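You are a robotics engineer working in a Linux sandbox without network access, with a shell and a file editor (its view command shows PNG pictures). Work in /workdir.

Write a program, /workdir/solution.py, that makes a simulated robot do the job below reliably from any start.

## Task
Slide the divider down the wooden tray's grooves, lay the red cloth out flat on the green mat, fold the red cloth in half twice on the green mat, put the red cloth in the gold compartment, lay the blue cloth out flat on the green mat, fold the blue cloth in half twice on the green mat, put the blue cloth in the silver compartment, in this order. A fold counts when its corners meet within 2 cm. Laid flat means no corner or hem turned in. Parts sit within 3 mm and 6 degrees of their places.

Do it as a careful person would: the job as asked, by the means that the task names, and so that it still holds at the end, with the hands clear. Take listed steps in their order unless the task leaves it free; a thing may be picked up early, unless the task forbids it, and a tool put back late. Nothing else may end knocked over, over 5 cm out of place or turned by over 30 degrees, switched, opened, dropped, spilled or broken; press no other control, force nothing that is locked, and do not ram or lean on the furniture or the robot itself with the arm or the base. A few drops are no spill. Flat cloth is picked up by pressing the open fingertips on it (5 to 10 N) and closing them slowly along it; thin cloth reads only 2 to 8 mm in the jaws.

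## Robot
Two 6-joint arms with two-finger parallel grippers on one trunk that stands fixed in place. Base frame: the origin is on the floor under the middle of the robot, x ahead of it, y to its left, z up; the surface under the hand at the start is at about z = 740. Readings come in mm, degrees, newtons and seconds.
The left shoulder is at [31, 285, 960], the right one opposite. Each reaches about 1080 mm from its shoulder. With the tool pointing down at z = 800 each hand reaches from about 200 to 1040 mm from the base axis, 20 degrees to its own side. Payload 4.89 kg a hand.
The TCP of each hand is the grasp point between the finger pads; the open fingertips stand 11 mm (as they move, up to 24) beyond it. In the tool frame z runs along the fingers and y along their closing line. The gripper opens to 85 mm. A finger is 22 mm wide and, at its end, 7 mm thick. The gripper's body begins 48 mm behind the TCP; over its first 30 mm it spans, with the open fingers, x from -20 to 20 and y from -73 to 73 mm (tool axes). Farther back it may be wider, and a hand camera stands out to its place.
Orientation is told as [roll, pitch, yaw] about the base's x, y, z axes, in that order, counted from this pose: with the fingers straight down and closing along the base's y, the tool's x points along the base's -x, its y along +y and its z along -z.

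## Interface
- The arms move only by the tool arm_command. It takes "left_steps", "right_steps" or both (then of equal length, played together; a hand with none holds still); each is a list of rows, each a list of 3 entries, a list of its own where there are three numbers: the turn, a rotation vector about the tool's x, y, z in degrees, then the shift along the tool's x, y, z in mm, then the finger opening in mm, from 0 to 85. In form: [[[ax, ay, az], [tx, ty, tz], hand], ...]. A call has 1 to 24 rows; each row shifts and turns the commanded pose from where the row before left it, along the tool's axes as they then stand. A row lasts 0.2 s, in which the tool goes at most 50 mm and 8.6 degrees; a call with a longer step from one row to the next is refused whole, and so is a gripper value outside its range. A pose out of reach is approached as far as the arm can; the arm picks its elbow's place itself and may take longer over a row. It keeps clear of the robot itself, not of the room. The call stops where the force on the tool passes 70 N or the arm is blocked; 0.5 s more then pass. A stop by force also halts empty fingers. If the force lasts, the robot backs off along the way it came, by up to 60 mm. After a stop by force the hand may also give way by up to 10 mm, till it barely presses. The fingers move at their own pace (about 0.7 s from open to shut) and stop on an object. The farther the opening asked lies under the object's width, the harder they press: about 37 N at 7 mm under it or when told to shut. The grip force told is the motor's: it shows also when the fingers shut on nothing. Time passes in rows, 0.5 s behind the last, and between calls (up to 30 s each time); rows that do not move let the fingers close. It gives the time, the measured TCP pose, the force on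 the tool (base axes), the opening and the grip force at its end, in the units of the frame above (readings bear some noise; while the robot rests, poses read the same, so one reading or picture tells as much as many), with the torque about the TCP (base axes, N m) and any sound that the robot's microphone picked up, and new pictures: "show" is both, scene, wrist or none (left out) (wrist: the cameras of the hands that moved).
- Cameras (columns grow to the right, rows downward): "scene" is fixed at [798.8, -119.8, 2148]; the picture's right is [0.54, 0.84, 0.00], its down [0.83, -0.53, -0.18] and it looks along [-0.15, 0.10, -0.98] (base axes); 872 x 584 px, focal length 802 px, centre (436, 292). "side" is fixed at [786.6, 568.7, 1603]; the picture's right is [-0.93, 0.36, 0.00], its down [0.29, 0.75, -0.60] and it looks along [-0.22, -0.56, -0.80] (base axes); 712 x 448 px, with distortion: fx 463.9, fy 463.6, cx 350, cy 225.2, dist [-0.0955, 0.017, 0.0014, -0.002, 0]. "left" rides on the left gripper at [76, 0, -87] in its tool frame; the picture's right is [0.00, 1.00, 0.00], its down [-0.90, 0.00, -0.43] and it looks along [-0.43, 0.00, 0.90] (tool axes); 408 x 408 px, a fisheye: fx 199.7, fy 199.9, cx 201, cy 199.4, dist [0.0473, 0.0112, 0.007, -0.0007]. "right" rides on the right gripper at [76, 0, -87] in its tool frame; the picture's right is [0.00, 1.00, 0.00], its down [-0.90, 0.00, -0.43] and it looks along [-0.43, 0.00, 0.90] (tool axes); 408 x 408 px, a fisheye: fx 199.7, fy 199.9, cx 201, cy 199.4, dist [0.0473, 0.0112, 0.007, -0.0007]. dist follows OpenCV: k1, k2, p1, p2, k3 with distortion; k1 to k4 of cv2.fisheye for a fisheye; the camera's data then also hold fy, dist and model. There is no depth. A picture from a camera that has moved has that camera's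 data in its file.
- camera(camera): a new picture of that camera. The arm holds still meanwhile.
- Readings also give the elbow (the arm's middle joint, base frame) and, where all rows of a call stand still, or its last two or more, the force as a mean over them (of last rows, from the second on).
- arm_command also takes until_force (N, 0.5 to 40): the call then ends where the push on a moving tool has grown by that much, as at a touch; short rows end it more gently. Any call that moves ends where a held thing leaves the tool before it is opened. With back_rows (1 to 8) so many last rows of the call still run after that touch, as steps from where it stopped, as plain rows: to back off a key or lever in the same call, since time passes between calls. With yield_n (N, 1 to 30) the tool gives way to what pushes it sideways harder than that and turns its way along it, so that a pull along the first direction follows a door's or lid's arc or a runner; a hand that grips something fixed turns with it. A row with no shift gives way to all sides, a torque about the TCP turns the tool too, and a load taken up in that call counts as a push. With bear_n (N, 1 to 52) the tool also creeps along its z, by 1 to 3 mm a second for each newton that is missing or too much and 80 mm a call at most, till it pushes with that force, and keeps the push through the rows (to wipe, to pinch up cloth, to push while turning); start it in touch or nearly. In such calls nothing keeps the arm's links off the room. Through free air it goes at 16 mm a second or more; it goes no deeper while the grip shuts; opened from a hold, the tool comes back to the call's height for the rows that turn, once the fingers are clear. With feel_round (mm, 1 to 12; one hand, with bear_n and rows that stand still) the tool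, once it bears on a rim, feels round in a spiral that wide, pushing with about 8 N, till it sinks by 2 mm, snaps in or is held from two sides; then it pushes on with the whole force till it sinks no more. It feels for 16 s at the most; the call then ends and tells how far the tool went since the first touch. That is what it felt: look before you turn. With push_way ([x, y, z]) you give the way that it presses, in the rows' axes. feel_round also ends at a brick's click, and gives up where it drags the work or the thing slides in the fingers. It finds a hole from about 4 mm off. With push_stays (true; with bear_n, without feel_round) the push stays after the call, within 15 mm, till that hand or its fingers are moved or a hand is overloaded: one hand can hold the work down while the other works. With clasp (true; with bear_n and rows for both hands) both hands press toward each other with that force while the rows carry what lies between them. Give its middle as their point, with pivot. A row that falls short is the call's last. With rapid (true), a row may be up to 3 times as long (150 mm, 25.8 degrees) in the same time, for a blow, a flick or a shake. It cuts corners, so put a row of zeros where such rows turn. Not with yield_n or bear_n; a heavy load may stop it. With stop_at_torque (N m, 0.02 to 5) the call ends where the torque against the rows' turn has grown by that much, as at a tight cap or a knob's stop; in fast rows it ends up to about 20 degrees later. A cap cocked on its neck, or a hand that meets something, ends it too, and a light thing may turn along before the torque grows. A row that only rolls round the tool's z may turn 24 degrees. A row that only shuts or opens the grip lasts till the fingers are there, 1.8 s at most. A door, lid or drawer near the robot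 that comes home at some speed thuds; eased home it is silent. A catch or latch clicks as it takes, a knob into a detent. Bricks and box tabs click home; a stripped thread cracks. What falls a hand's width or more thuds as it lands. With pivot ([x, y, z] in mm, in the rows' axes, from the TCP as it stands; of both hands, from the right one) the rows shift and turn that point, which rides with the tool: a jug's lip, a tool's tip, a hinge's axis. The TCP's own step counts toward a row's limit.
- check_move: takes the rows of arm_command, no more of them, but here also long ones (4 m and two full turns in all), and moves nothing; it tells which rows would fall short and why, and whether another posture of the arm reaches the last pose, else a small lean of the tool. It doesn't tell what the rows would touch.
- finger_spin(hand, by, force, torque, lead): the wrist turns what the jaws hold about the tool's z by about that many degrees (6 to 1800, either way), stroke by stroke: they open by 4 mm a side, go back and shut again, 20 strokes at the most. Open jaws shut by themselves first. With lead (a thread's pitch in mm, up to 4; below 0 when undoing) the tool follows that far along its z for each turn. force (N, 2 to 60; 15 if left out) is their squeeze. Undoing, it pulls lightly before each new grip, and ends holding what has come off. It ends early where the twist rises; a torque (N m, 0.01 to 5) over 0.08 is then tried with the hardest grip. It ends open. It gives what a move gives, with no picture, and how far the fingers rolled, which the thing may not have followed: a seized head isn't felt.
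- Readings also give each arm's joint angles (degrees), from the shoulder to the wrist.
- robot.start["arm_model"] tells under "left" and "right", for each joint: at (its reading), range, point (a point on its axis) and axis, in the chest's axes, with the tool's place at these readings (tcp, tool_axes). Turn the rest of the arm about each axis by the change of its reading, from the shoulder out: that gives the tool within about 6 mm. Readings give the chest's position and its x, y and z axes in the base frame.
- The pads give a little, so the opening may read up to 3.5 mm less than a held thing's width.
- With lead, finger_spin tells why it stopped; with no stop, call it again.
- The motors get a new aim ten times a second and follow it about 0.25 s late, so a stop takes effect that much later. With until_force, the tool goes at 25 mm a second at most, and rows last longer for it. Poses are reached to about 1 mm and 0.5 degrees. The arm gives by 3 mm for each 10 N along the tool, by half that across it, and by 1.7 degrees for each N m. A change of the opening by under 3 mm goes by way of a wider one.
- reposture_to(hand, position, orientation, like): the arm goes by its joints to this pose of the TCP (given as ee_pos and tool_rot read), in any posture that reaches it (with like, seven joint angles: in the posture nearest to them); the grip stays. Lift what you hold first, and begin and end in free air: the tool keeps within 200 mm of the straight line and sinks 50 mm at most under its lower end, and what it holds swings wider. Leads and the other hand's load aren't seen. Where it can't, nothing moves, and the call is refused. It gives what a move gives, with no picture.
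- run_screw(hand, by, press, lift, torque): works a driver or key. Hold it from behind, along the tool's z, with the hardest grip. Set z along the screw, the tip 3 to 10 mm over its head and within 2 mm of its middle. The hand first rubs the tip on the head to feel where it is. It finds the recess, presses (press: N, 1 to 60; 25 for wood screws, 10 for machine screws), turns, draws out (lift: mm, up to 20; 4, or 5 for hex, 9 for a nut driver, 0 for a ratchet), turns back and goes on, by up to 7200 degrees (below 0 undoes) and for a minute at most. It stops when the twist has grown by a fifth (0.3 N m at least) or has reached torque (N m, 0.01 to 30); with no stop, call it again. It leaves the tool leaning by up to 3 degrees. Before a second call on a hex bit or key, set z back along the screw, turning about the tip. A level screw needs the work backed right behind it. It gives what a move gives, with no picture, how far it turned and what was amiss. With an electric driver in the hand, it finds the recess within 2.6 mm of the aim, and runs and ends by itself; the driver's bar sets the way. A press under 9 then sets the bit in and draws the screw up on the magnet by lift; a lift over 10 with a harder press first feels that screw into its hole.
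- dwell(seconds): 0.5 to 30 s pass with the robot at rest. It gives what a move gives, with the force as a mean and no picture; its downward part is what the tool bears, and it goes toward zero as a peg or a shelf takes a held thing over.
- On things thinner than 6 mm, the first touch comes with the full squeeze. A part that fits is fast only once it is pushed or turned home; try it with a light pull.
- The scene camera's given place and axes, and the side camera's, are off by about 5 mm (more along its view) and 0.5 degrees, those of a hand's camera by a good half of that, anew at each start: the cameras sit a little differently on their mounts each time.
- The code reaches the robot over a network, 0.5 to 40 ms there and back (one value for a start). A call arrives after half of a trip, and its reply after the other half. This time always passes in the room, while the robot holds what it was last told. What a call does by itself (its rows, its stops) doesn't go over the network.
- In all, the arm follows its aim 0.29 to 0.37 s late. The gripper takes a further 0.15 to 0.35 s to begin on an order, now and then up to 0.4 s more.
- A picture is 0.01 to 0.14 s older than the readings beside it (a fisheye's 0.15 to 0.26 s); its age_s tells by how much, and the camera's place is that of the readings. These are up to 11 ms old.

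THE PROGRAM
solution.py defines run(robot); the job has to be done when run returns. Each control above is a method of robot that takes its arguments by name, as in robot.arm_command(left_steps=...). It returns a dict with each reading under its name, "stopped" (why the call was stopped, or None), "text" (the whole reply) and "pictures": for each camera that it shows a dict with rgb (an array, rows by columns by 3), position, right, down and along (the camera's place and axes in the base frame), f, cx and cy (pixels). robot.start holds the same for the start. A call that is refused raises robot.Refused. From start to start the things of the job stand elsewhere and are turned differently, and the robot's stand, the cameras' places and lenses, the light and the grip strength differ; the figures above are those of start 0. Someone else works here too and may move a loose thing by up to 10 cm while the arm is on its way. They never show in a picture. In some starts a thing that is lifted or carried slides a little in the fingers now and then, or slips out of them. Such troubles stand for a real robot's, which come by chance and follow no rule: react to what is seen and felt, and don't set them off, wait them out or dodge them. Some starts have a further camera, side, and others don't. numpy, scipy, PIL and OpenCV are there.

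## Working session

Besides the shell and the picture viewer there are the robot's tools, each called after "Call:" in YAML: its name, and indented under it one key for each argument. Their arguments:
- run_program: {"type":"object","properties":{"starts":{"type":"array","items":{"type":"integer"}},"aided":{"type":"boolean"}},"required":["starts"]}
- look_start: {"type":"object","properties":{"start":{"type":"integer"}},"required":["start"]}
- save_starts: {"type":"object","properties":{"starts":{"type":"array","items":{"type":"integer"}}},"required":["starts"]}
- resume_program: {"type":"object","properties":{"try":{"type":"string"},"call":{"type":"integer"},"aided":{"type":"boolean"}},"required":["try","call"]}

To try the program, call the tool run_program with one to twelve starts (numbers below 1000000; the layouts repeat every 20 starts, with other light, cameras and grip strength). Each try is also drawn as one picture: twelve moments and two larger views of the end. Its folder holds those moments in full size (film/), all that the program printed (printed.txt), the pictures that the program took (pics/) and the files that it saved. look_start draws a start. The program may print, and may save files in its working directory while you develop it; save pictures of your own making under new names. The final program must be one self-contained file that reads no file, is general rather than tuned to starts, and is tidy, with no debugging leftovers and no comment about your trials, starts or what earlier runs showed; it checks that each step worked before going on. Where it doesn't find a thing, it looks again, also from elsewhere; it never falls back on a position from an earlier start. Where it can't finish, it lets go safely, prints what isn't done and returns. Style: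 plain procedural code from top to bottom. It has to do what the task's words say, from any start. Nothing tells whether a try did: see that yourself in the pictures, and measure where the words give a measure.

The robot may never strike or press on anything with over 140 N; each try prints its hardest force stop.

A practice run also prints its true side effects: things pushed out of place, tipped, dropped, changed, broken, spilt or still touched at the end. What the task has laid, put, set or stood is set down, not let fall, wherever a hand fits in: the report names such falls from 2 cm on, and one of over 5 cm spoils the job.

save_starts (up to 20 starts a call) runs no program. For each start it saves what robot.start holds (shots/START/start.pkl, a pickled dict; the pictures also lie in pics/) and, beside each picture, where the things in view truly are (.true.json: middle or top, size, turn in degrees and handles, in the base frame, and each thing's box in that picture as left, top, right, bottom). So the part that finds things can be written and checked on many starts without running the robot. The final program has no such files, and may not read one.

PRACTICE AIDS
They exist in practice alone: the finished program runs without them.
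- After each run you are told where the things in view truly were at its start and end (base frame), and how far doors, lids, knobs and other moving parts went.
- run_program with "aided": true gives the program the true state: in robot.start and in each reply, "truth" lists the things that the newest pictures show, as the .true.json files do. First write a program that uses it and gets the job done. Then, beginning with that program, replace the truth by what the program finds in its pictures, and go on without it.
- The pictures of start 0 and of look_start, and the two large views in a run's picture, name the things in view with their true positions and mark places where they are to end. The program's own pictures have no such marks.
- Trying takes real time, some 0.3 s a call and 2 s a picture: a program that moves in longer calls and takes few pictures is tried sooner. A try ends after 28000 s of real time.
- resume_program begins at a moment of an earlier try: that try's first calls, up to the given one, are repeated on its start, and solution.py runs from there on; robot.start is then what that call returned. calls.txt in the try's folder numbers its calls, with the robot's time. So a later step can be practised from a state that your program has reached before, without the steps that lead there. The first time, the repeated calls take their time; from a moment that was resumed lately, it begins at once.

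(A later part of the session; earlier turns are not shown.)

```bash
cd /workdir && ls && cat build.sh && wc -l src/*.py && cat src/a_base.py
```

```text
T.py
__pycache__
build.sh
cr.py
dev
fl.py
gg.py
hz.py
mock.py
mont.py
pics
pl.py
pp.py
runs
shots
solution.py
sq.py
src
start0
summ.py
tg.py
vm.py
#!/bin/bash
cd /workdir/src && cat a_base.py dbg.py "$@" > ../solution.py && python3 -m py_compile ../solution.py && echo built
   344 src/a_base.py
   544 src/b_cloth.py
   488 src/b_cloth_012.py
   558 src/b_cloth_013.py
   606 src/b_cloth_014.py
   251 src/c_tray.py
    46 src/dbg.py
    19 src/e10.py
    28 src/e13.py
    33 src/e9.py
    29 src/z_run.py
  2946 total
import re

import cv2
import numpy as np
from scipy.ndimage import gaussian_filter1d
from scipy.spatial.transform import Rotation
import time, pickle, traceback  #dbg

HANDS = ('left', 'right')
SIDE = {'left': 1, 'right': -1}
FINGERS_DOWN = np.diag([-1.0, 1.0, -1.0])
TIP = 25.0                      # fingertips beyond the TCP, fingers nearly shut
HALF_FINGER = 11.0
CAMERA_PLACE = np.array([76.0, 0.0, -87.0])
CAMERA_TILT = 25.5
TABLE = 740.0                   # until it has been felt
AHEAD = np.array([650.0, 0.0])

state = {}


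def log(*a):  #dbg
    with open('log.txt', 'a') as f:  #dbg
        print('%6.1f' % state['reply']['clock'], *[short(x) for x in a], file=f)  #dbg


# ---------------------------------------------------------------- geometry

def unit(v):
    return np.asarray(v, float) / np.linalg.norm(v)


def across(v):
    return np.array([-v[1], v[0]])


def at(xy, z):
    return np.array([xy[0], xy[1], z], float)


def heading(degrees):
    return np.array([np.cos(np.radians(degrees)), np.sin(np.radians(degrees))])


def angle_of(v):
    return np.degrees(np.arctan2(v[1], v[0]))


def wrap(degrees, period=360.0, middle=0.0):
    return (degrees - middle + period / 2) % period - period / 2 + middle


def distance(a, b):
    return float(np.linalg.norm(np.asarray(a) - np.asarray(b)))


def tilted(axis, degrees):
    """Turn about a level axis."""
    return Rotation.from_rotvec(np.radians(degrees) * at(axis, 0)).as_matrix()


def yawed(degrees):
    return Rotation.from_euler('z', degrees, degrees=True).as_matrix()


def turned(v, degrees):
    return yawed(degrees)[:2, :2] @ v


def down(yaw):
    """Tool axes with the fingers pointing down."""
    return yawed(yaw) @ FINGERS_DOWN


def fit_line(points):
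    """A point, the direction and the largest deviation of the best line."""
    middle = points.mean(0)
    way = np.linalg.svd(points - middle, full_matrices=False)[2][0]
    if way @ (points[-1] - points[0]) < 0:
        way = -way
    return middle, way, np.abs((points - middle) @ across(way)).max()


def crossing(a, b):
    return a[0] + np.linalg.solve(np.c_[a[1], -b[1]], b[0] - a[0])[0] * a[1]


def area(outline):
    x, y = outline.T
    return 0.5 * np.sum(x * np.roll(y, -1) - y * np.roll(x, -1))


def bounding_box(points):
    """Middle, direction of the long sides, length and width."""
    middle, (a, b), turn = cv2.minAreaRect(points.astype(np.float32))
    return np.array(middle), heading(turn if a >= b else turn + 90), max(a, b), min(a, b)


# ---------------------------------------------------------------- moving

def measured(hand):
    reply = state['reply']
    turn = Rotation.from_euler('xyz', reply[hand + '_tool_rot'], degrees=True).as_matrix()
    return np.array(reply[hand + '_ee_pos'], float), turn @ FINGERS_DOWN


def place_of(hand):
    return state['aim'][hand][0]


def axes_of(hand):
    return state['aim'][hand][1]


def opening_of(hand):
    return state['reply'][hand + '_opening']


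def fill_in(hand, way):
    """A waypoint is (place, axes, opening); None keeps the value before it."""
    last = (*state['aim'][hand], state['grip'][hand])
    full = [last]
    for point in way:
        last = tuple(old if new is None else new for old, new in zip(last, point))
        full.append(last)
    return full


def rows_needed(a, b, step):
    turn = np.degrees(Rotation.from_matrix(a[1].T @ b[1]).magnitude())
    return max(1, int(np.ceil(max(distance(a[0], b[0]) / step, turn / 8.4))))


def rows_between(a, b, count):
    axes = a[1]
    turn = Rotation.from_matrix(axes.T @ b[1]).as_rotvec() / count
    shift = (np.asarray(b[0], float) - a[0]) / count
    rows = []
    for _ in range(count):
        rows.append([np.degrees(turn).tolist(), (axes.T @ shift).tolist(), float(b[2])])
        axes = axes @ Rotation.from_rotvec(turn).as_matrix()
    return rows


def move(ways, step=48.0, rest=0, **options):
    """Takes the hands together through their waypoints and returns why it stopped, or None."""
    full = {h: fill_in(h, list(way) + [(None, None, None)] * rest) for h, way in ways.items()}
    rows, legs = {h: [] for h in ways}, []
    for leg in range(len(next(iter(full.values()))) - 1):
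        count = max(rows_needed(way[leg], way[leg + 1], step) for way in full.values())
        legs += [leg] * count
        for h, way in full.items():
            rows[h] += rows_between(way[leg], way[leg + 1], count)
    t0 = time.time()  #dbg
    for first in range(0, len(legs), 24):
        reply = state['reply'] = state['robot'].arm_command(
            **{h + '_steps': r[first:first + 24] for h, r in rows.items()}, **options)
        if reply['stopped'] or 'out of reach' in reply['text']:
            break
    if reply.get('truth'): state['truth'] = reply['truth']  #dbg
    extra = [l for l in reply['text'].splitlines() if not l.startswith(('left_', 'right_', 'chest', 'clock', 'left joints', 'right joints'))]  #dbg
    log('move', len(legs), 'real %.0f' % (time.time() - t0), *['| %s e%s p%s r%s f%s o%s g%s' % (h[0], np.round(measured(h)[0] - full[h][-1][0]).astype(int).tolist(), np.round(reply[h + '_ee_pos'], 1).tolist(), np.round(reply[h + '_tool_rot']).astype(int).tolist(), np.round(reply[h + '_wrist_force']).astype(int).tolist(), reply[h + '_opening'], round(reply[h + '_gripper_force'])) for h in ways], *(['EXTRA'] + extra if extra else []))  #dbg
    row = re.search(r'stopped in row (\d+)', reply['text'])
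    leg = legs[min(first + int(row.group(1)), len(legs)) - 1] if row else legs[-1]
    for h, way in full.items():
        place, axes, state['grip'][h] = way[leg + 1]
        if reply['stopped'] or 'out of reach' in reply['text']:
            place, axes = measured(h)
        state['aim'][h] = (np.asarray(place, float), axes)
    if 'bear_n' in options:
        state['aim'] = {h: (measured(h)[0], axes_of(h)) for h in HANDS}
    if reply['stopped'] and 'left the tool' in reply['text']:
        move({h: way[leg + 1:] for h, way in full.items()}, step, **options)
        return 'slipped'
    return reply['stopped'] or ('out of reach' if 'out of reach' in reply['text'] else None)


def shifted(hand, xy=(0, 0), z=0.0, opening=None):
    return place_of(hand) + at(xy, z), None, opening


def parked(hand):
    return [520.0, 420.0 * SIDE[hand], 1000.0], down(-45 * SIDE[hand]), None


def other(hand):
    return 'right' if hand == 'left' else 'left'


def let_go():
    """Sets down whatever the hands hold, opens them and takes them clear."""
    holding = [h for h in HANDS if state['grip'][h] == 0 and opening_of(h) > 0.8]
    if holding:
        move({h: [(at(place_of(h), state['z'] + TIP + 15), None, None)] for h in holding}, step=5, until_force=5)
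        move({h: [(None, None, 20)] for h in holding}, rest=1)
    move({h: [(at(place_of(h), max(place_of(h)[2], state['z'] + 200)), None, None), parked(h)] for h in HANDS})


# ---------------------------------------------------------------- pictures

def project(picture, points):
    d = np.asarray(points, float) - picture['position']
    x, y, z = d @ picture['right'], d @ picture['down'], d @ picture['along']
    if picture.get('model') == 'fisheye':
        r = np.maximum(np.hypot(x, y), 1e-9)
        t = np.arctan2(r, z)
        k = picture['dist']
        scale = t * (1 + k[0] * t**2 + k[1] * t**4 + k[2] * t**6 + k[3] * t**8) / r
    else:
        scale = 1 / z
    u = picture['cx'] + picture['f'] * x * scale
    v = picture['cy'] + picture.get('fy', picture['f']) * y * scale
    return np.stack([u, v], -1)


def sample(picture, points):
    """The picture's colours at a grid of points in the base frame."""
    uv = project(picture, points).astype(np.float32)
    return cv2.remap(picture['rgb'], uv[..., 0], uv[..., 1], cv2.INTER_CUBIC).astype(np.float32)


def plane_view(picture, middle, way, along, aside, height):
    """A level plane this high over the mat, with rows along way and columns across it."""
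    xy = middle + along[:, None, None] * way + aside[None, :, None] * across(way)
    return sample(picture, np.dstack([xy, np.full(xy.shape[:2], state['z'] + height)]))


def top_view(picture, middle, half, height):
    """1 mm a pixel, rows along x and columns along y."""
    steps = np.arange(-half, half + 1.0)
    return plane_view(picture, middle, heading(0), steps, steps, height)


def outlines(mask, middle, least):
    """Outlines of the patches in a top view, anticlockwise in steps of 1 mm."""
    mask = cv2.morphologyEx(mask.astype(np.uint8), cv2.MORPH_OPEN, np.ones((3, 3), np.uint8))
    found = []
    for contour in cv2.findContours(mask, cv2.RETR_EXTERNAL, cv2.CHAIN_APPROX_NONE)[0]:
        if cv2.contourArea(contour) < least:
            continue
        points = contour[:, 0, ::-1] - len(mask) // 2 + np.asarray(middle, float)
        points = gaussian_filter1d(points if area(points) > 0 else points[::-1], 1.2, axis=0, mode='wrap')
        points = np.vstack([points, points[:1]])
        run = np.r_[0, np.cumsum(np.linalg.norm(np.diff(points, axis=0), axis=1))]
        steps = np.arange(0, run[-1])
        found.append(np.c_[np.interp(steps, run, points[:, 0]), np.interp(steps, run, points[:, 1])])
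    return found


def coloured(picture, view, colour):
    """Where a view shows this colour."""
    r, g, b = cv2.split(cv2.GaussianBlur(view, (0, 0), 0.8) * picture['balance'])
    total = r + g + b + 25
    if colour == 'red':
        return (r - np.maximum(g, b) > 0.13 * total) & (g - b < 0.25 * (r - g))
    if colour == 'blue':
        return (b - g > 0.035 * total) & (b - r > 0.11 * total)
    if colour == 'green':
        return (g - b > 0.015 * total) & (g - r > 0.07 * total)
    return (r - b > np.maximum(0.06 * total, 11)) & (g - b > 0.25 * (r - g)) & (r - g > 0.015 * total)


def tool_frame(picture):
    sin, cos = np.sin(np.radians(CAMERA_TILT)), np.cos(np.radians(CAMERA_TILT))
    x = -cos * picture['down'] - sin * picture['along']
    z = -sin * picture['down'] + cos * picture['along']
    axes = np.column_stack([x, picture['right'], z])
    return picture['position'] - axes @ CAMERA_PLACE, axes


def snap(camera):
    reply = state['robot'].camera(camera=camera)
    if reply.get('truth'): state['truth'] = reply['truth']  #dbg
    picture = dict(reply['pictures'][camera])
    for key in ('position', 'right', 'down', 'along'):
        picture[key] = np.array(picture[key], float)
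    pixels = picture['rgb'].reshape(-1, 3).astype(np.float32)
    bright = pixels.max(1)
    pale = pixels[(bright > 80) & (bright < 250) & (bright - pixels.min(1) < 0.22 * bright)]
    white = np.median(pale, 0) if len(pale) > 500 else np.ones(3)
    picture['balance'] = (white.mean() / white).astype(np.float32)
    if camera in state['mount']:
        picture['position'] += tool_frame(picture)[1] @ state['mount'][camera]
    return picture


def view_from(hand, xy, height, yaw=0.0):
    move({hand: [(at(xy, state['z'] + height), down(yaw), 85)], other(hand): [parked(other(hand))]}, rest=2)
    return snap(hand)


def search(finder, *what):
    """Looks over the table from one place after another until the finder has an answer."""
    for hand, y in (('left', 0), ('right', -200), ('left', 250), ('scene', 0)):
        if hand == 'scene':
            move({h: [parked(h)] for h in HANDS})
        picture = snap(hand) if hand == 'scene' else view_from(hand, AHEAD + [45, y], 350)
        found = finder(picture, *what)
        save(picture, 'search_' + finder.__name__)  #dbg
        log('SEARCH', finder.__name__, hand, y, found if found is None or len(found) < 5 else found.mean(0))  #dbg
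        if found is not None:
            return found
    return None


def mount_error(picture):
    """How far a hand camera sits off its given place, judged by where it sees the open fingertips."""
    place, axes = tool_frame(picture)
    steps = np.arange(-12, 12.1, 0.2)
    normals, offsets = [], []
    for sign in (1, -1):
        tip = np.array([9.1, sign * 46.0, 9.6])
        y, z = np.meshgrid(tip[1] + steps, tip[2] + steps)
        grey = sample(picture, place + np.stack([np.full_like(y, tip[0]), y, z], -1) @ axes.T)[..., 1]
        finger, ground = np.percentile(grey[:30], 15), np.median(grey[-10:])
        dark = grey < 0.4 * finger + 0.6 * ground
        wide = np.nonzero(dark.sum(1) > 17)[0]
        if ground < finger + 25 or not len(wide) or not 20 < wide.max() < len(steps) - 12:
            return None
        seen = tip + [0, steps[dark[wide.max() - 8]].mean(), steps[wide.max()]]
        ray = unit(seen - CAMERA_PLACE)
        normals.append(np.eye(3) - np.outer(ray, ray))
        offsets.append(normals[-1] @ (tip - CAMERA_PLACE))
    error = np.linalg.lstsq(np.vstack(normals), np.concatenate(offsets), rcond=None)[0]
    return error if np.linalg.norm(error) < 10 else None


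def calibrate(hand):
    """Holds the open fingers over the plain mat to find the hand camera's true place."""
    for yaw in (-45, -90, 0):
        error = mount_error(view_from(hand, state['mat'], 110, yaw * SIDE[hand]))
        log('MOUNT', hand, error)  #dbg
        if error is not None:
            state['mount'][hand] = error
            return


def begin(robot):
    state.update(robot=robot, reply=robot.start, z=TABLE, mount={}, dice=np.random.default_rng(0))
    state['aim'] = {h: measured(h) for h in HANDS}
    state['grip'] = {h: 85.0 for h in HANDS}
    state['truth'] = robot.start.get('truth') or []  #dbg
```

```bash
cd /workdir && cat src/c_tray.py src/z_run.py src/e13.py src/dbg.py
```

```text
# ---------------------------------------------------------------- mat, tray and divider

TRAY = (348.0, 176.0)
RIM, FLOOR, WALL = 39.0, 4.0, 6.0
DIVIDER = (163.0, 5.0, 46.0)
DIVIDER_TOP = 49.0              # as it stands in its block


def mat_in(picture):
    patches = outlines(coloured(picture, top_view(picture, AHEAD, 550, 0), 'green'), AHEAD, 60000)
    return bounding_box(max(patches, key=area))[0] if patches else None


def feel_mat():
    """Touches the mat with the shut fingers to learn its height."""
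    hand = 'left'
    move({hand: [(at(state['mat'], state['z'] + TIP + 40), None, 0)]}, rest=2)
    if move({hand: [shifted(hand, z=-70)]}, step=4, until_force=3):
        state['z'] = place_of(hand)[2] - TIP + 0.3 * state['reply'][hand + '_wrist_force'][2]
    log('MAT Z', state['z'])  #dbg
    move({hand: [shifted(hand, z=90)]})


def tray_in(picture):
    """Middle and long direction of the wooden frame that fits the tray best."""
    wood = coloured(picture, top_view(picture, AHEAD, 600, RIM / 2), 'wood').astype(np.float32)
    wood = cv2.resize(wood[:-1, :-1], (300, 300), interpolation=cv2.INTER_AREA)
    grid = np.dstack(np.meshgrid(*[np.arange(-220, 221, 4)] * 2, indexing='ij'))
    best, best_score = None, 0.4
    for turn in range(-90, 90, 3):
        way = heading(turn)
        out = np.maximum(np.abs(grid @ way) - TRAY[0] / 2, np.abs(grid @ across(way)) - TRAY[1] / 2) + WALL / 2
        frame, beside = np.abs(out) < 5, np.abs(np.abs(out) - 30) < 5
        score = cv2.filter2D(wood, -1, frame / frame.sum() - beside / beside.sum(), borderType=cv2.BORDER_CONSTANT)
        if score.max() > best_score:
            cell = np.array(np.unravel_index(score.argmax(), score.shape))
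            best, best_score = (AHEAD + 4 * cell - 598, way), score.max()
    log('TRAY SCORE', best_score)  #dbg
    return best


def wood_edge(picture, middle, outward, stations, reach, height):
    """The straight line at which wood ends, sought at stations along an edge through middle; or None."""
    steps = np.arange(-reach, reach, 0.25)
    view = plane_view(picture, middle, across(outward), stations, -steps, height)
    wood = coloured(picture, view, 'wood')
    change = np.linalg.norm(gaussian_filter1d(view, 2, axis=1, order=1), axis=2)
    points = []
    for station, is_wood, steep in zip(stations, wood, change):
        ends = np.nonzero(is_wood[:-1] & ~is_wood[1:])[0]
        ends = [end for end in ends if 6 < end < len(steps) - 8 and is_wood[end - 6:end].all()]
        if ends:
            k = ends[0] - 6 + np.argmax(steep[ends[0] - 6:ends[0] + 7])
            points.append(middle + station * across(outward) + steps[k] * outward)
    points = np.array(points)
    for limit in (6, 3, 1.5, 0.8):
        if len(points) < 0.3 * len(stations):
            return None
        x, y, x0, y0 = cv2.fitLine(points.astype(np.float32), cv2.DIST_L1, 0, 0.01, 0.01).ravel()
        points = points[np.abs((points - [x0, y0]) @ across([x, y])) < limit]
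    return fit_line(points) if len(points) > 1 else None


def measure_tray(picture, middle, way):
    """The tray's exact middle and direction from its rim, seen from above; or None."""
    for reach in (20, 6):
        lines = []
        for k in range(4):
            outward, half = turned(way, 90 * k), TRAY[1 - k % 2] / 2 - 12
            lines.append(wood_edge(picture, middle + outward * TRAY[k % 2] / 2, outward,
                                   np.arange(-half, half, 1.5), reach, RIM))
        if any(line is None for line in lines):
            return None
        a, b, c, d = [crossing(lines[k - 1], lines[k]) for k in range(4)]
        middle, way = crossing((a, c - a), (b, d - b)), unit(a + b - c - d)
    size = np.array([distance(a + b, c + d), distance(a + d, b + c)]) / 2
    log('TRAY', middle, angle_of(way), size)  #dbg
    return (middle, way) if np.abs(size / TRAY - 1).max() < 0.04 else None


def read_labels(picture, middle, way):
    """1 if the gold compartment lies along way, -1 if against it, else None. GOLD is the stouter word."""
    slenderness = []
    for sign in (1, -1):
        grey = plane_view(picture, middle + sign * way * TRAY[0] / 4, way,
                          np.arange(-55.0, 55), np.arange(-66.0, 66), FLOOR)[..., 1]
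        ink = np.argwhere(grey < 0.68 * cv2.dilate(cv2.blur(grey, (5, 5)), np.ones((21, 21))))
        if len(ink) < 150:
            return None
        extent = np.diff(np.percentile(ink, [2, 98], axis=0), axis=0)
        slenderness.append(extent.max() / extent.min())
    log('LABELS', slenderness)  #dbg
    return None if max(slenderness) < 1.12 * min(slenderness) else 1 if slenderness[0] < slenderness[1] else -1


def hand_yaw(way):
    """Yaw at which the left hand's fingers close across way."""
    return wrap(angle_of(way), 180, -80)


def locate_tray():
    """Finds the tray and keeps it with its direction from the gold to the silver compartment."""
    for height in (150, 190, 130):
        rough = search(tray_in)
        if rough is None:
            return False
        yaw = hand_yaw(across(rough[1]))
        picture = view_from('left', rough[0] + heading(yaw) * 50, height, yaw)
        save(picture, 'tray')  #dbg
        tray = measure_tray(picture, *rough)
        gold = tray and read_labels(picture, *tray)
        if gold:
            state['tray'] = (tray[0], -gold * tray[1])
            return True
    return False


def divider_in(picture):
    """Rough middle and direction of the divider's top edge: the slim piece of wood nearest to the mat."""
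    found = []
    wood = coloured(picture, top_view(picture, state['mat'], 480, DIVIDER_TOP), 'wood')
    for outline in outlines(wood, state['mat'], 500):
        hull = cv2.convexHull(outline.astype(np.float32))[:, 0].astype(float)
        spans = np.linalg.norm(hull[:, None] - hull, axis=2)
        a, b = hull[list(np.unravel_index(spans.argmax(), spans.shape))]
        if abs(spans.max() - DIVIDER[0]) < 30 and bounding_box(outline)[3] < 90:
            found.append(((a + b) / 2, unit(a - b)))
    found = [bar for bar in found if distance(bar[0], state['mat']) < 420]
    return min(found, key=lambda bar: distance(bar[0], state['mat']), default=None)


def measure_divider(picture, middle, way, stations, height):
    """Middle and direction of the divider's top edge, seen end-on from over the end that lies against way."""
    sides = [wood_edge(picture, middle, sign * across(way), -sign * stations, 14, height) for sign in (1, -1)]
    if any(side is None for side in sides):
        return None
    way = unit(sum(side[1] * np.sign(side[1] @ way) for side in sides))
    a, b = [crossing(side, (middle, across(way))) for side in sides]
    middle = (a + b) / 2
    end = wood_edge(picture, middle - way * DIVIDER[0] / 2, -way, np.linspace(-1.2, 1.2, 7), 25, height)
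    log('BAR', 'width', distance(a, b), 'end', end and end[0])  #dbg
    if end is None or not 3 < distance(a, b) < 12:
        return None
    return middle + way * ((end[0] - middle) @ way + DIVIDER[0] / 2), way


ENDS = np.r_[-76:-50, 50:76].astype(float)


def pick_divider():
    """Takes the standing divider by the middle of its top edge."""
    hand, aim = 'left', None
    for _ in range(8):
        aim = aim or search(divider_in)
        if aim is None:
            return False
        yaw = hand_yaw(aim[1])
        picture = view_from(hand, aim[0], DIVIDER_TOP + 60, yaw)
        save(picture, 'divider')  #dbg
        seen = measure_divider(picture, aim[0], heading(yaw), ENDS, DIVIDER_TOP)
        log('DIVIDER', seen and seen[0], seen and angle_of(seen[1]), *[(t['centre'], t['yaw']) for t in [truth('dark divider')] if t])  #dbg
        if seen is None or distance(seen[0], aim[0]) > 4 or abs(seen[1] @ across(aim[1])) > 0.03:
            aim = seen or divider_in(picture)
            continue
        grasp = at(seen[0], state['z'] + DIVIDER_TOP)
        move({hand: [(grasp + [0, 0, 35], down(hand_yaw(seen[1])), 30)]})
        if not move({hand: [(grasp, None, None)]}, step=5, rest=2, until_force=8):
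            move({hand: [(None, None, 10), (None, None, 0)]}, rest=2)
            if 1 < opening_of(hand) < 8:
                move({hand: [shifted(hand, z=20)]}, step=8)
                move({hand: [shifted(hand, z=35)]})
                if opening_of(hand) > 1:
                    return True
        move({hand: [(None, None, 30), shifted(hand, z=90)]})
        aim = None
    return False


def divider_pose(point, offset, height, yaw, pitch=0.0):
    """Waypoint that brings a point of the held divider, given in the tool frame, to offset and height."""
    axes = tilted(across(heading(yaw)), -pitch) @ down(yaw)
    return at(offset, state['z'] + height) - axes @ point, axes, None


def insert_divider():
    """Sets the held divider's near corner between the walls, levels it and slides it down to the floor."""
    hand = 'left'
    for _ in range(4):
        middle, way = state['tray']
        yaw = hand_yaw(across(way))
        move({hand: [(at(middle - way * 25, state['z'] + RIM + DIVIDER[2] + 22), down(yaw), None)]}, step=35, rest=3)
        picture = snap(hand)
        save(picture, 'hover')  #dbg
        tray = measure_tray(picture, middle, way)
        log('HELD', opening_of(hand), *[(t['centre'], t['yaw'], t['tilt']) for t in [truth('dark divider'), truth('wooden cloth tray')] if t])  #dbg
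        if opening_of(hand) < 1:
            return False
        if tray is None:
            rough = tray_in(picture)
            if rough is not None:
                state['tray'] = (rough[0], rough[1] * np.sign(rough[1] @ way))
            continue
        state['tray'] = middle, way = tray
        yaw = hand_yaw(across(way))
        along = heading(yaw)
        corner = np.array([DIVIDER[0] / 2, 0, DIVIDER[2] - 7])
        wall = middle - along * (TRAY[1] / 2 - WALL)
        move({hand: [divider_pose(corner, wall + along * 4, RIM + 12, yaw, 5)]}, step=20, rest=1)
        if not move({hand: [divider_pose(corner, wall + along * 4, RIM, yaw, 5)]}, step=4, rest=1, until_force=5):
            move({hand: [divider_pose(corner, wall - along * 1.0, RIM, yaw, 5)]}, step=2, rest=1)
            level = [divider_pose(corner, wall - along * 1.5, RIM, yaw, pitch) for pitch in (4, 3, 2, 1, 0)]
            if not move({hand: level}, rest=1, until_force=6):
                move({hand: [divider_pose(corner, wall - along * 1.0, FLOOR + 7 - 6, yaw)]}, step=4, until_force=12)
        depth = place_of(hand)[2] - DIVIDER[2] - state['z'] - FLOOR
        log('DEPTH', depth)  #dbg
        if depth < 8:
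            move({hand: [(None, None, 30)]}, rest=1)
            move({hand: [shifted(hand, z=60)]}, step=20)
            return True
        move({hand: [(at(place_of(hand), state['z'] + RIM + DIVIDER[2] + 22), None, None)]}, step=15)
    return False


def divider_seated():
    """Checks that the divider stands across the tray's middle, and presses it home."""
    hand = 'left'
    middle, way = state['tray']
    yaw = hand_yaw(across(way))
    picture = view_from(hand, middle, 120, yaw)
    save(picture, 'seated')  #dbg
    state['tray'] = middle, way = measure_tray(picture, middle, way) or state['tray']
    bar = measure_divider(picture, middle, heading(yaw), np.arange(-62.0, 62), FLOOR + DIVIDER[2])
    if bar is None or abs((bar[0] - middle) @ way) > 3 or abs(bar[1] @ way) > 0.04:
        return False
    top = state['z'] + FLOOR + DIVIDER[2] + TIP
    move({hand: [(at(middle, top + 14), down(yaw + 90), 0)]}, rest=1)
    touched = move({hand: [(at(middle, top - 9), None, None)]}, step=3, until_force=12)
    proud = place_of(hand)[2] - top
    log('PROUD', touched is not None, proud)  #dbg
    move({hand: [shifted(hand, z=60)]})
    return bool(touched) and proud < 2.5


def fit_divider():
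    for _ in range(3):
        if pick_divider() and insert_divider() and divider_seated():
            return True
        let_go()
    return False


def get_ready():
    """Finds the mat and the tray, and checks the hand cameras."""
    state['mat'] = search(mat_in)
    if state['mat'] is None:
        return False
    for hand in ('right', 'left'):
        calibrate(hand)
    feel_mat()
    return locate_tray()


def run(robot):
    begin(robot)
    steps = [('finding the mat and the tray', get_ready, ()),
             ('sliding the divider down its grooves', fit_divider, ()),
             ('folding the red cloth and putting it in the gold compartment', pack, ('red', -1)),
             ('folding the blue cloth and putting it in the silver compartment', pack, ('blue', 1))]
    try:
        while steps and steps[0][1](*steps[0][2]):
            steps.pop(0)
    except robot.Refused as refusal:
        print('The robot refused a move:', refusal)
    except Exception:  #dbg
        log(traceback.format_exc())  #dbg
    let_go()
    for name, _, _ in steps:
        print('Not done:', name)


def get_ready():
    """Finds the mat and the tray, and checks the hand cameras."""
    state['mat'] = search(mat_in)
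    if state['mat'] is None:
        return False
    for hand in ('right', 'left'):
        calibrate(hand)
    feel_mat()
    return locate_tray()


def run(robot):
    begin(robot)
    steps = [('finding the mat and the tray', get_ready, ()),
             ('folding the red cloth and putting it in the gold compartment', pack, ('red', -1)),
             ('folding the blue cloth and putting it in the silver compartment', pack, ('blue', 1))]
    try:
        while steps and steps[0][1](*steps[0][2]):
            steps.pop(0)
    except robot.Refused as refusal:
        print('The robot refused a move:', refusal)
    except Exception:  #dbg
        log(traceback.format_exc())  #dbg
    let_go()
    for name, _, _ in steps:
        print('Not done:', name)
IDS = {(530.2, 182.0): 0, (530.0, 182.6): 1, (558.9, 203.3): 2, (680.9, 247.4): 3, (683.3, 234.6): 4, (526.0, 194.1): 5, (579.3, 181.5): 6, (397.5, 591.0): 7, (559.1, 234.7): 8, (583.7, 130.8): 9, (514.0, 223.3): 10, (542.5, 141.5): 11}  #dbg
def which(robot):  #dbg
    p = robot.start['left_ee_pos']  #dbg
    return IDS[min(IDS, key=lambda k: abs(k[0] - p[0]) + abs(k[1] - p[1]))]  #dbg
def truth(name):  #dbg
    return next((t for t in state['truth'] if t['name'] == name), None)  #dbg
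def keep(picture, xy, colour, outline, tag, marks=()):  #dbg
    n = state['n'] = state.get('n', 0) + 1  #dbg
    t = truth(colour + ' cloth')  #dbg
    pickle.dump(dict(pic=picture, xy=xy, colour=colour, truth=t, tag=tag), open('v%02d.pkl' % n, 'wb'))  #dbg
    im = top_view(picture, xy, 280, 2)[:, :, ::-1].astype(np.uint8).copy()  #dbg
    for q in marks:  #dbg
        cv2.circle(im, tuple(int(v) for v in (q - xy + 280)[::-1]), 6, (0, 255, 255), 1)  #dbg
    cv2.putText(im, '%s %s' % (tag, '%.0f' % (t['top_z'] - 741) if t else ''), (100, 92), 0, 1.0, (0, 255, 255), 2)  #dbg
    cv2.imwrite('v%02d.png' % n, im)  #dbg
    log('LOOK', n, tag, *(['area', area(outline), 'box', np.array(bounding_box(outline)[2:]), 'mid', bounding_box(outline)[0]] if outline is not None else []), *(['top', t['top_z']] if t else []))  #dbg
def film(hands, tag):  #dbg
    for h in hands:  #dbg
        pic = snap(h)  #dbg
        im = cv2.resize(pic['rgb'][140:270, 136:266, ::-1], (200, 200), interpolation=cv2.INTER_CUBIC)  #dbg
        im = (255 * (im / 255.0) ** 0.7).astype(np.uint8)  #dbg
        cv2.putText(im, '%s %s %.1f' % (h[0], tag, opening_of(h)), (2, 12), 0, 0.45, (0, 255, 255), 1)  #dbg
        n = state['c'] = state.get('c', 0) + 1  #dbg
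        cv2.imwrite('c%02d_%s_%s.png' % (n, tag, h), im)  #dbg
def short(x):  #dbg
    if isinstance(x, (tuple, list)): return [short(y) for y in x]  #dbg
    return np.round(x, 3 if np.abs(x).max() <= 1 else 1).tolist() if isinstance(x, (np.ndarray, float, np.floating)) else x  #dbg
def save(picture, tag):  #dbg
    n = state['s'] = state.get('s', 0) + 1  #dbg
    pickle.dump(dict(pic=picture, z=state['z'], truth=state['truth']), open('s%02d_%s.pkl' % (n, tag), 'wb'))  #dbg
def variant(name, *choices):  #dbg
    if 'rng' not in state: state['rng'] = np.random.default_rng(int(abs(sum(state['robot'].start['left_ee_pos']) + sum(state['robot'].start['right_ee_pos'])) * 1000))  #dbg
    c = choices[state['rng'].integers(len(choices))]  #dbg
    log('VARIANT', name, c)  #dbg
    return c  #dbg
def budget():  #dbg
    if state['reply']['clock'] > BUDGET: raise RuntimeError('budget')  #dbg
BUDGET = 440  #dbg
def peek(xy, direction, lean=32):  #dbg
    axes = tilted(across(heading(direction)), lean) @ down(direction - 180)  #dbg
    move({'left': [tip_pose(xy + heading(direction) * 12, 45 if lean > 20 else 70, axes, 85)], 'right': [parked('right')]}, rest=1)  #dbg
    pic = snap('left'); n = state['n']  #dbg
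    u, v = project(pic, at(xy, state['z'] + 8)).astype(int)  #dbg
    im = cv2.resize(np.pad(pic['rgb'], ((120, 120), (120, 120), (0, 0)))[v + 40:v + 160, u + 40:u + 200, ::-1], None, fx=3, fy=3, interpolation=cv2.INTER_CUBIC)  #dbg
    cv2.imwrite('p%02d.png' % n, im)  #dbg
    move({'left': [shifted('left', z=80)]})  #dbg
```

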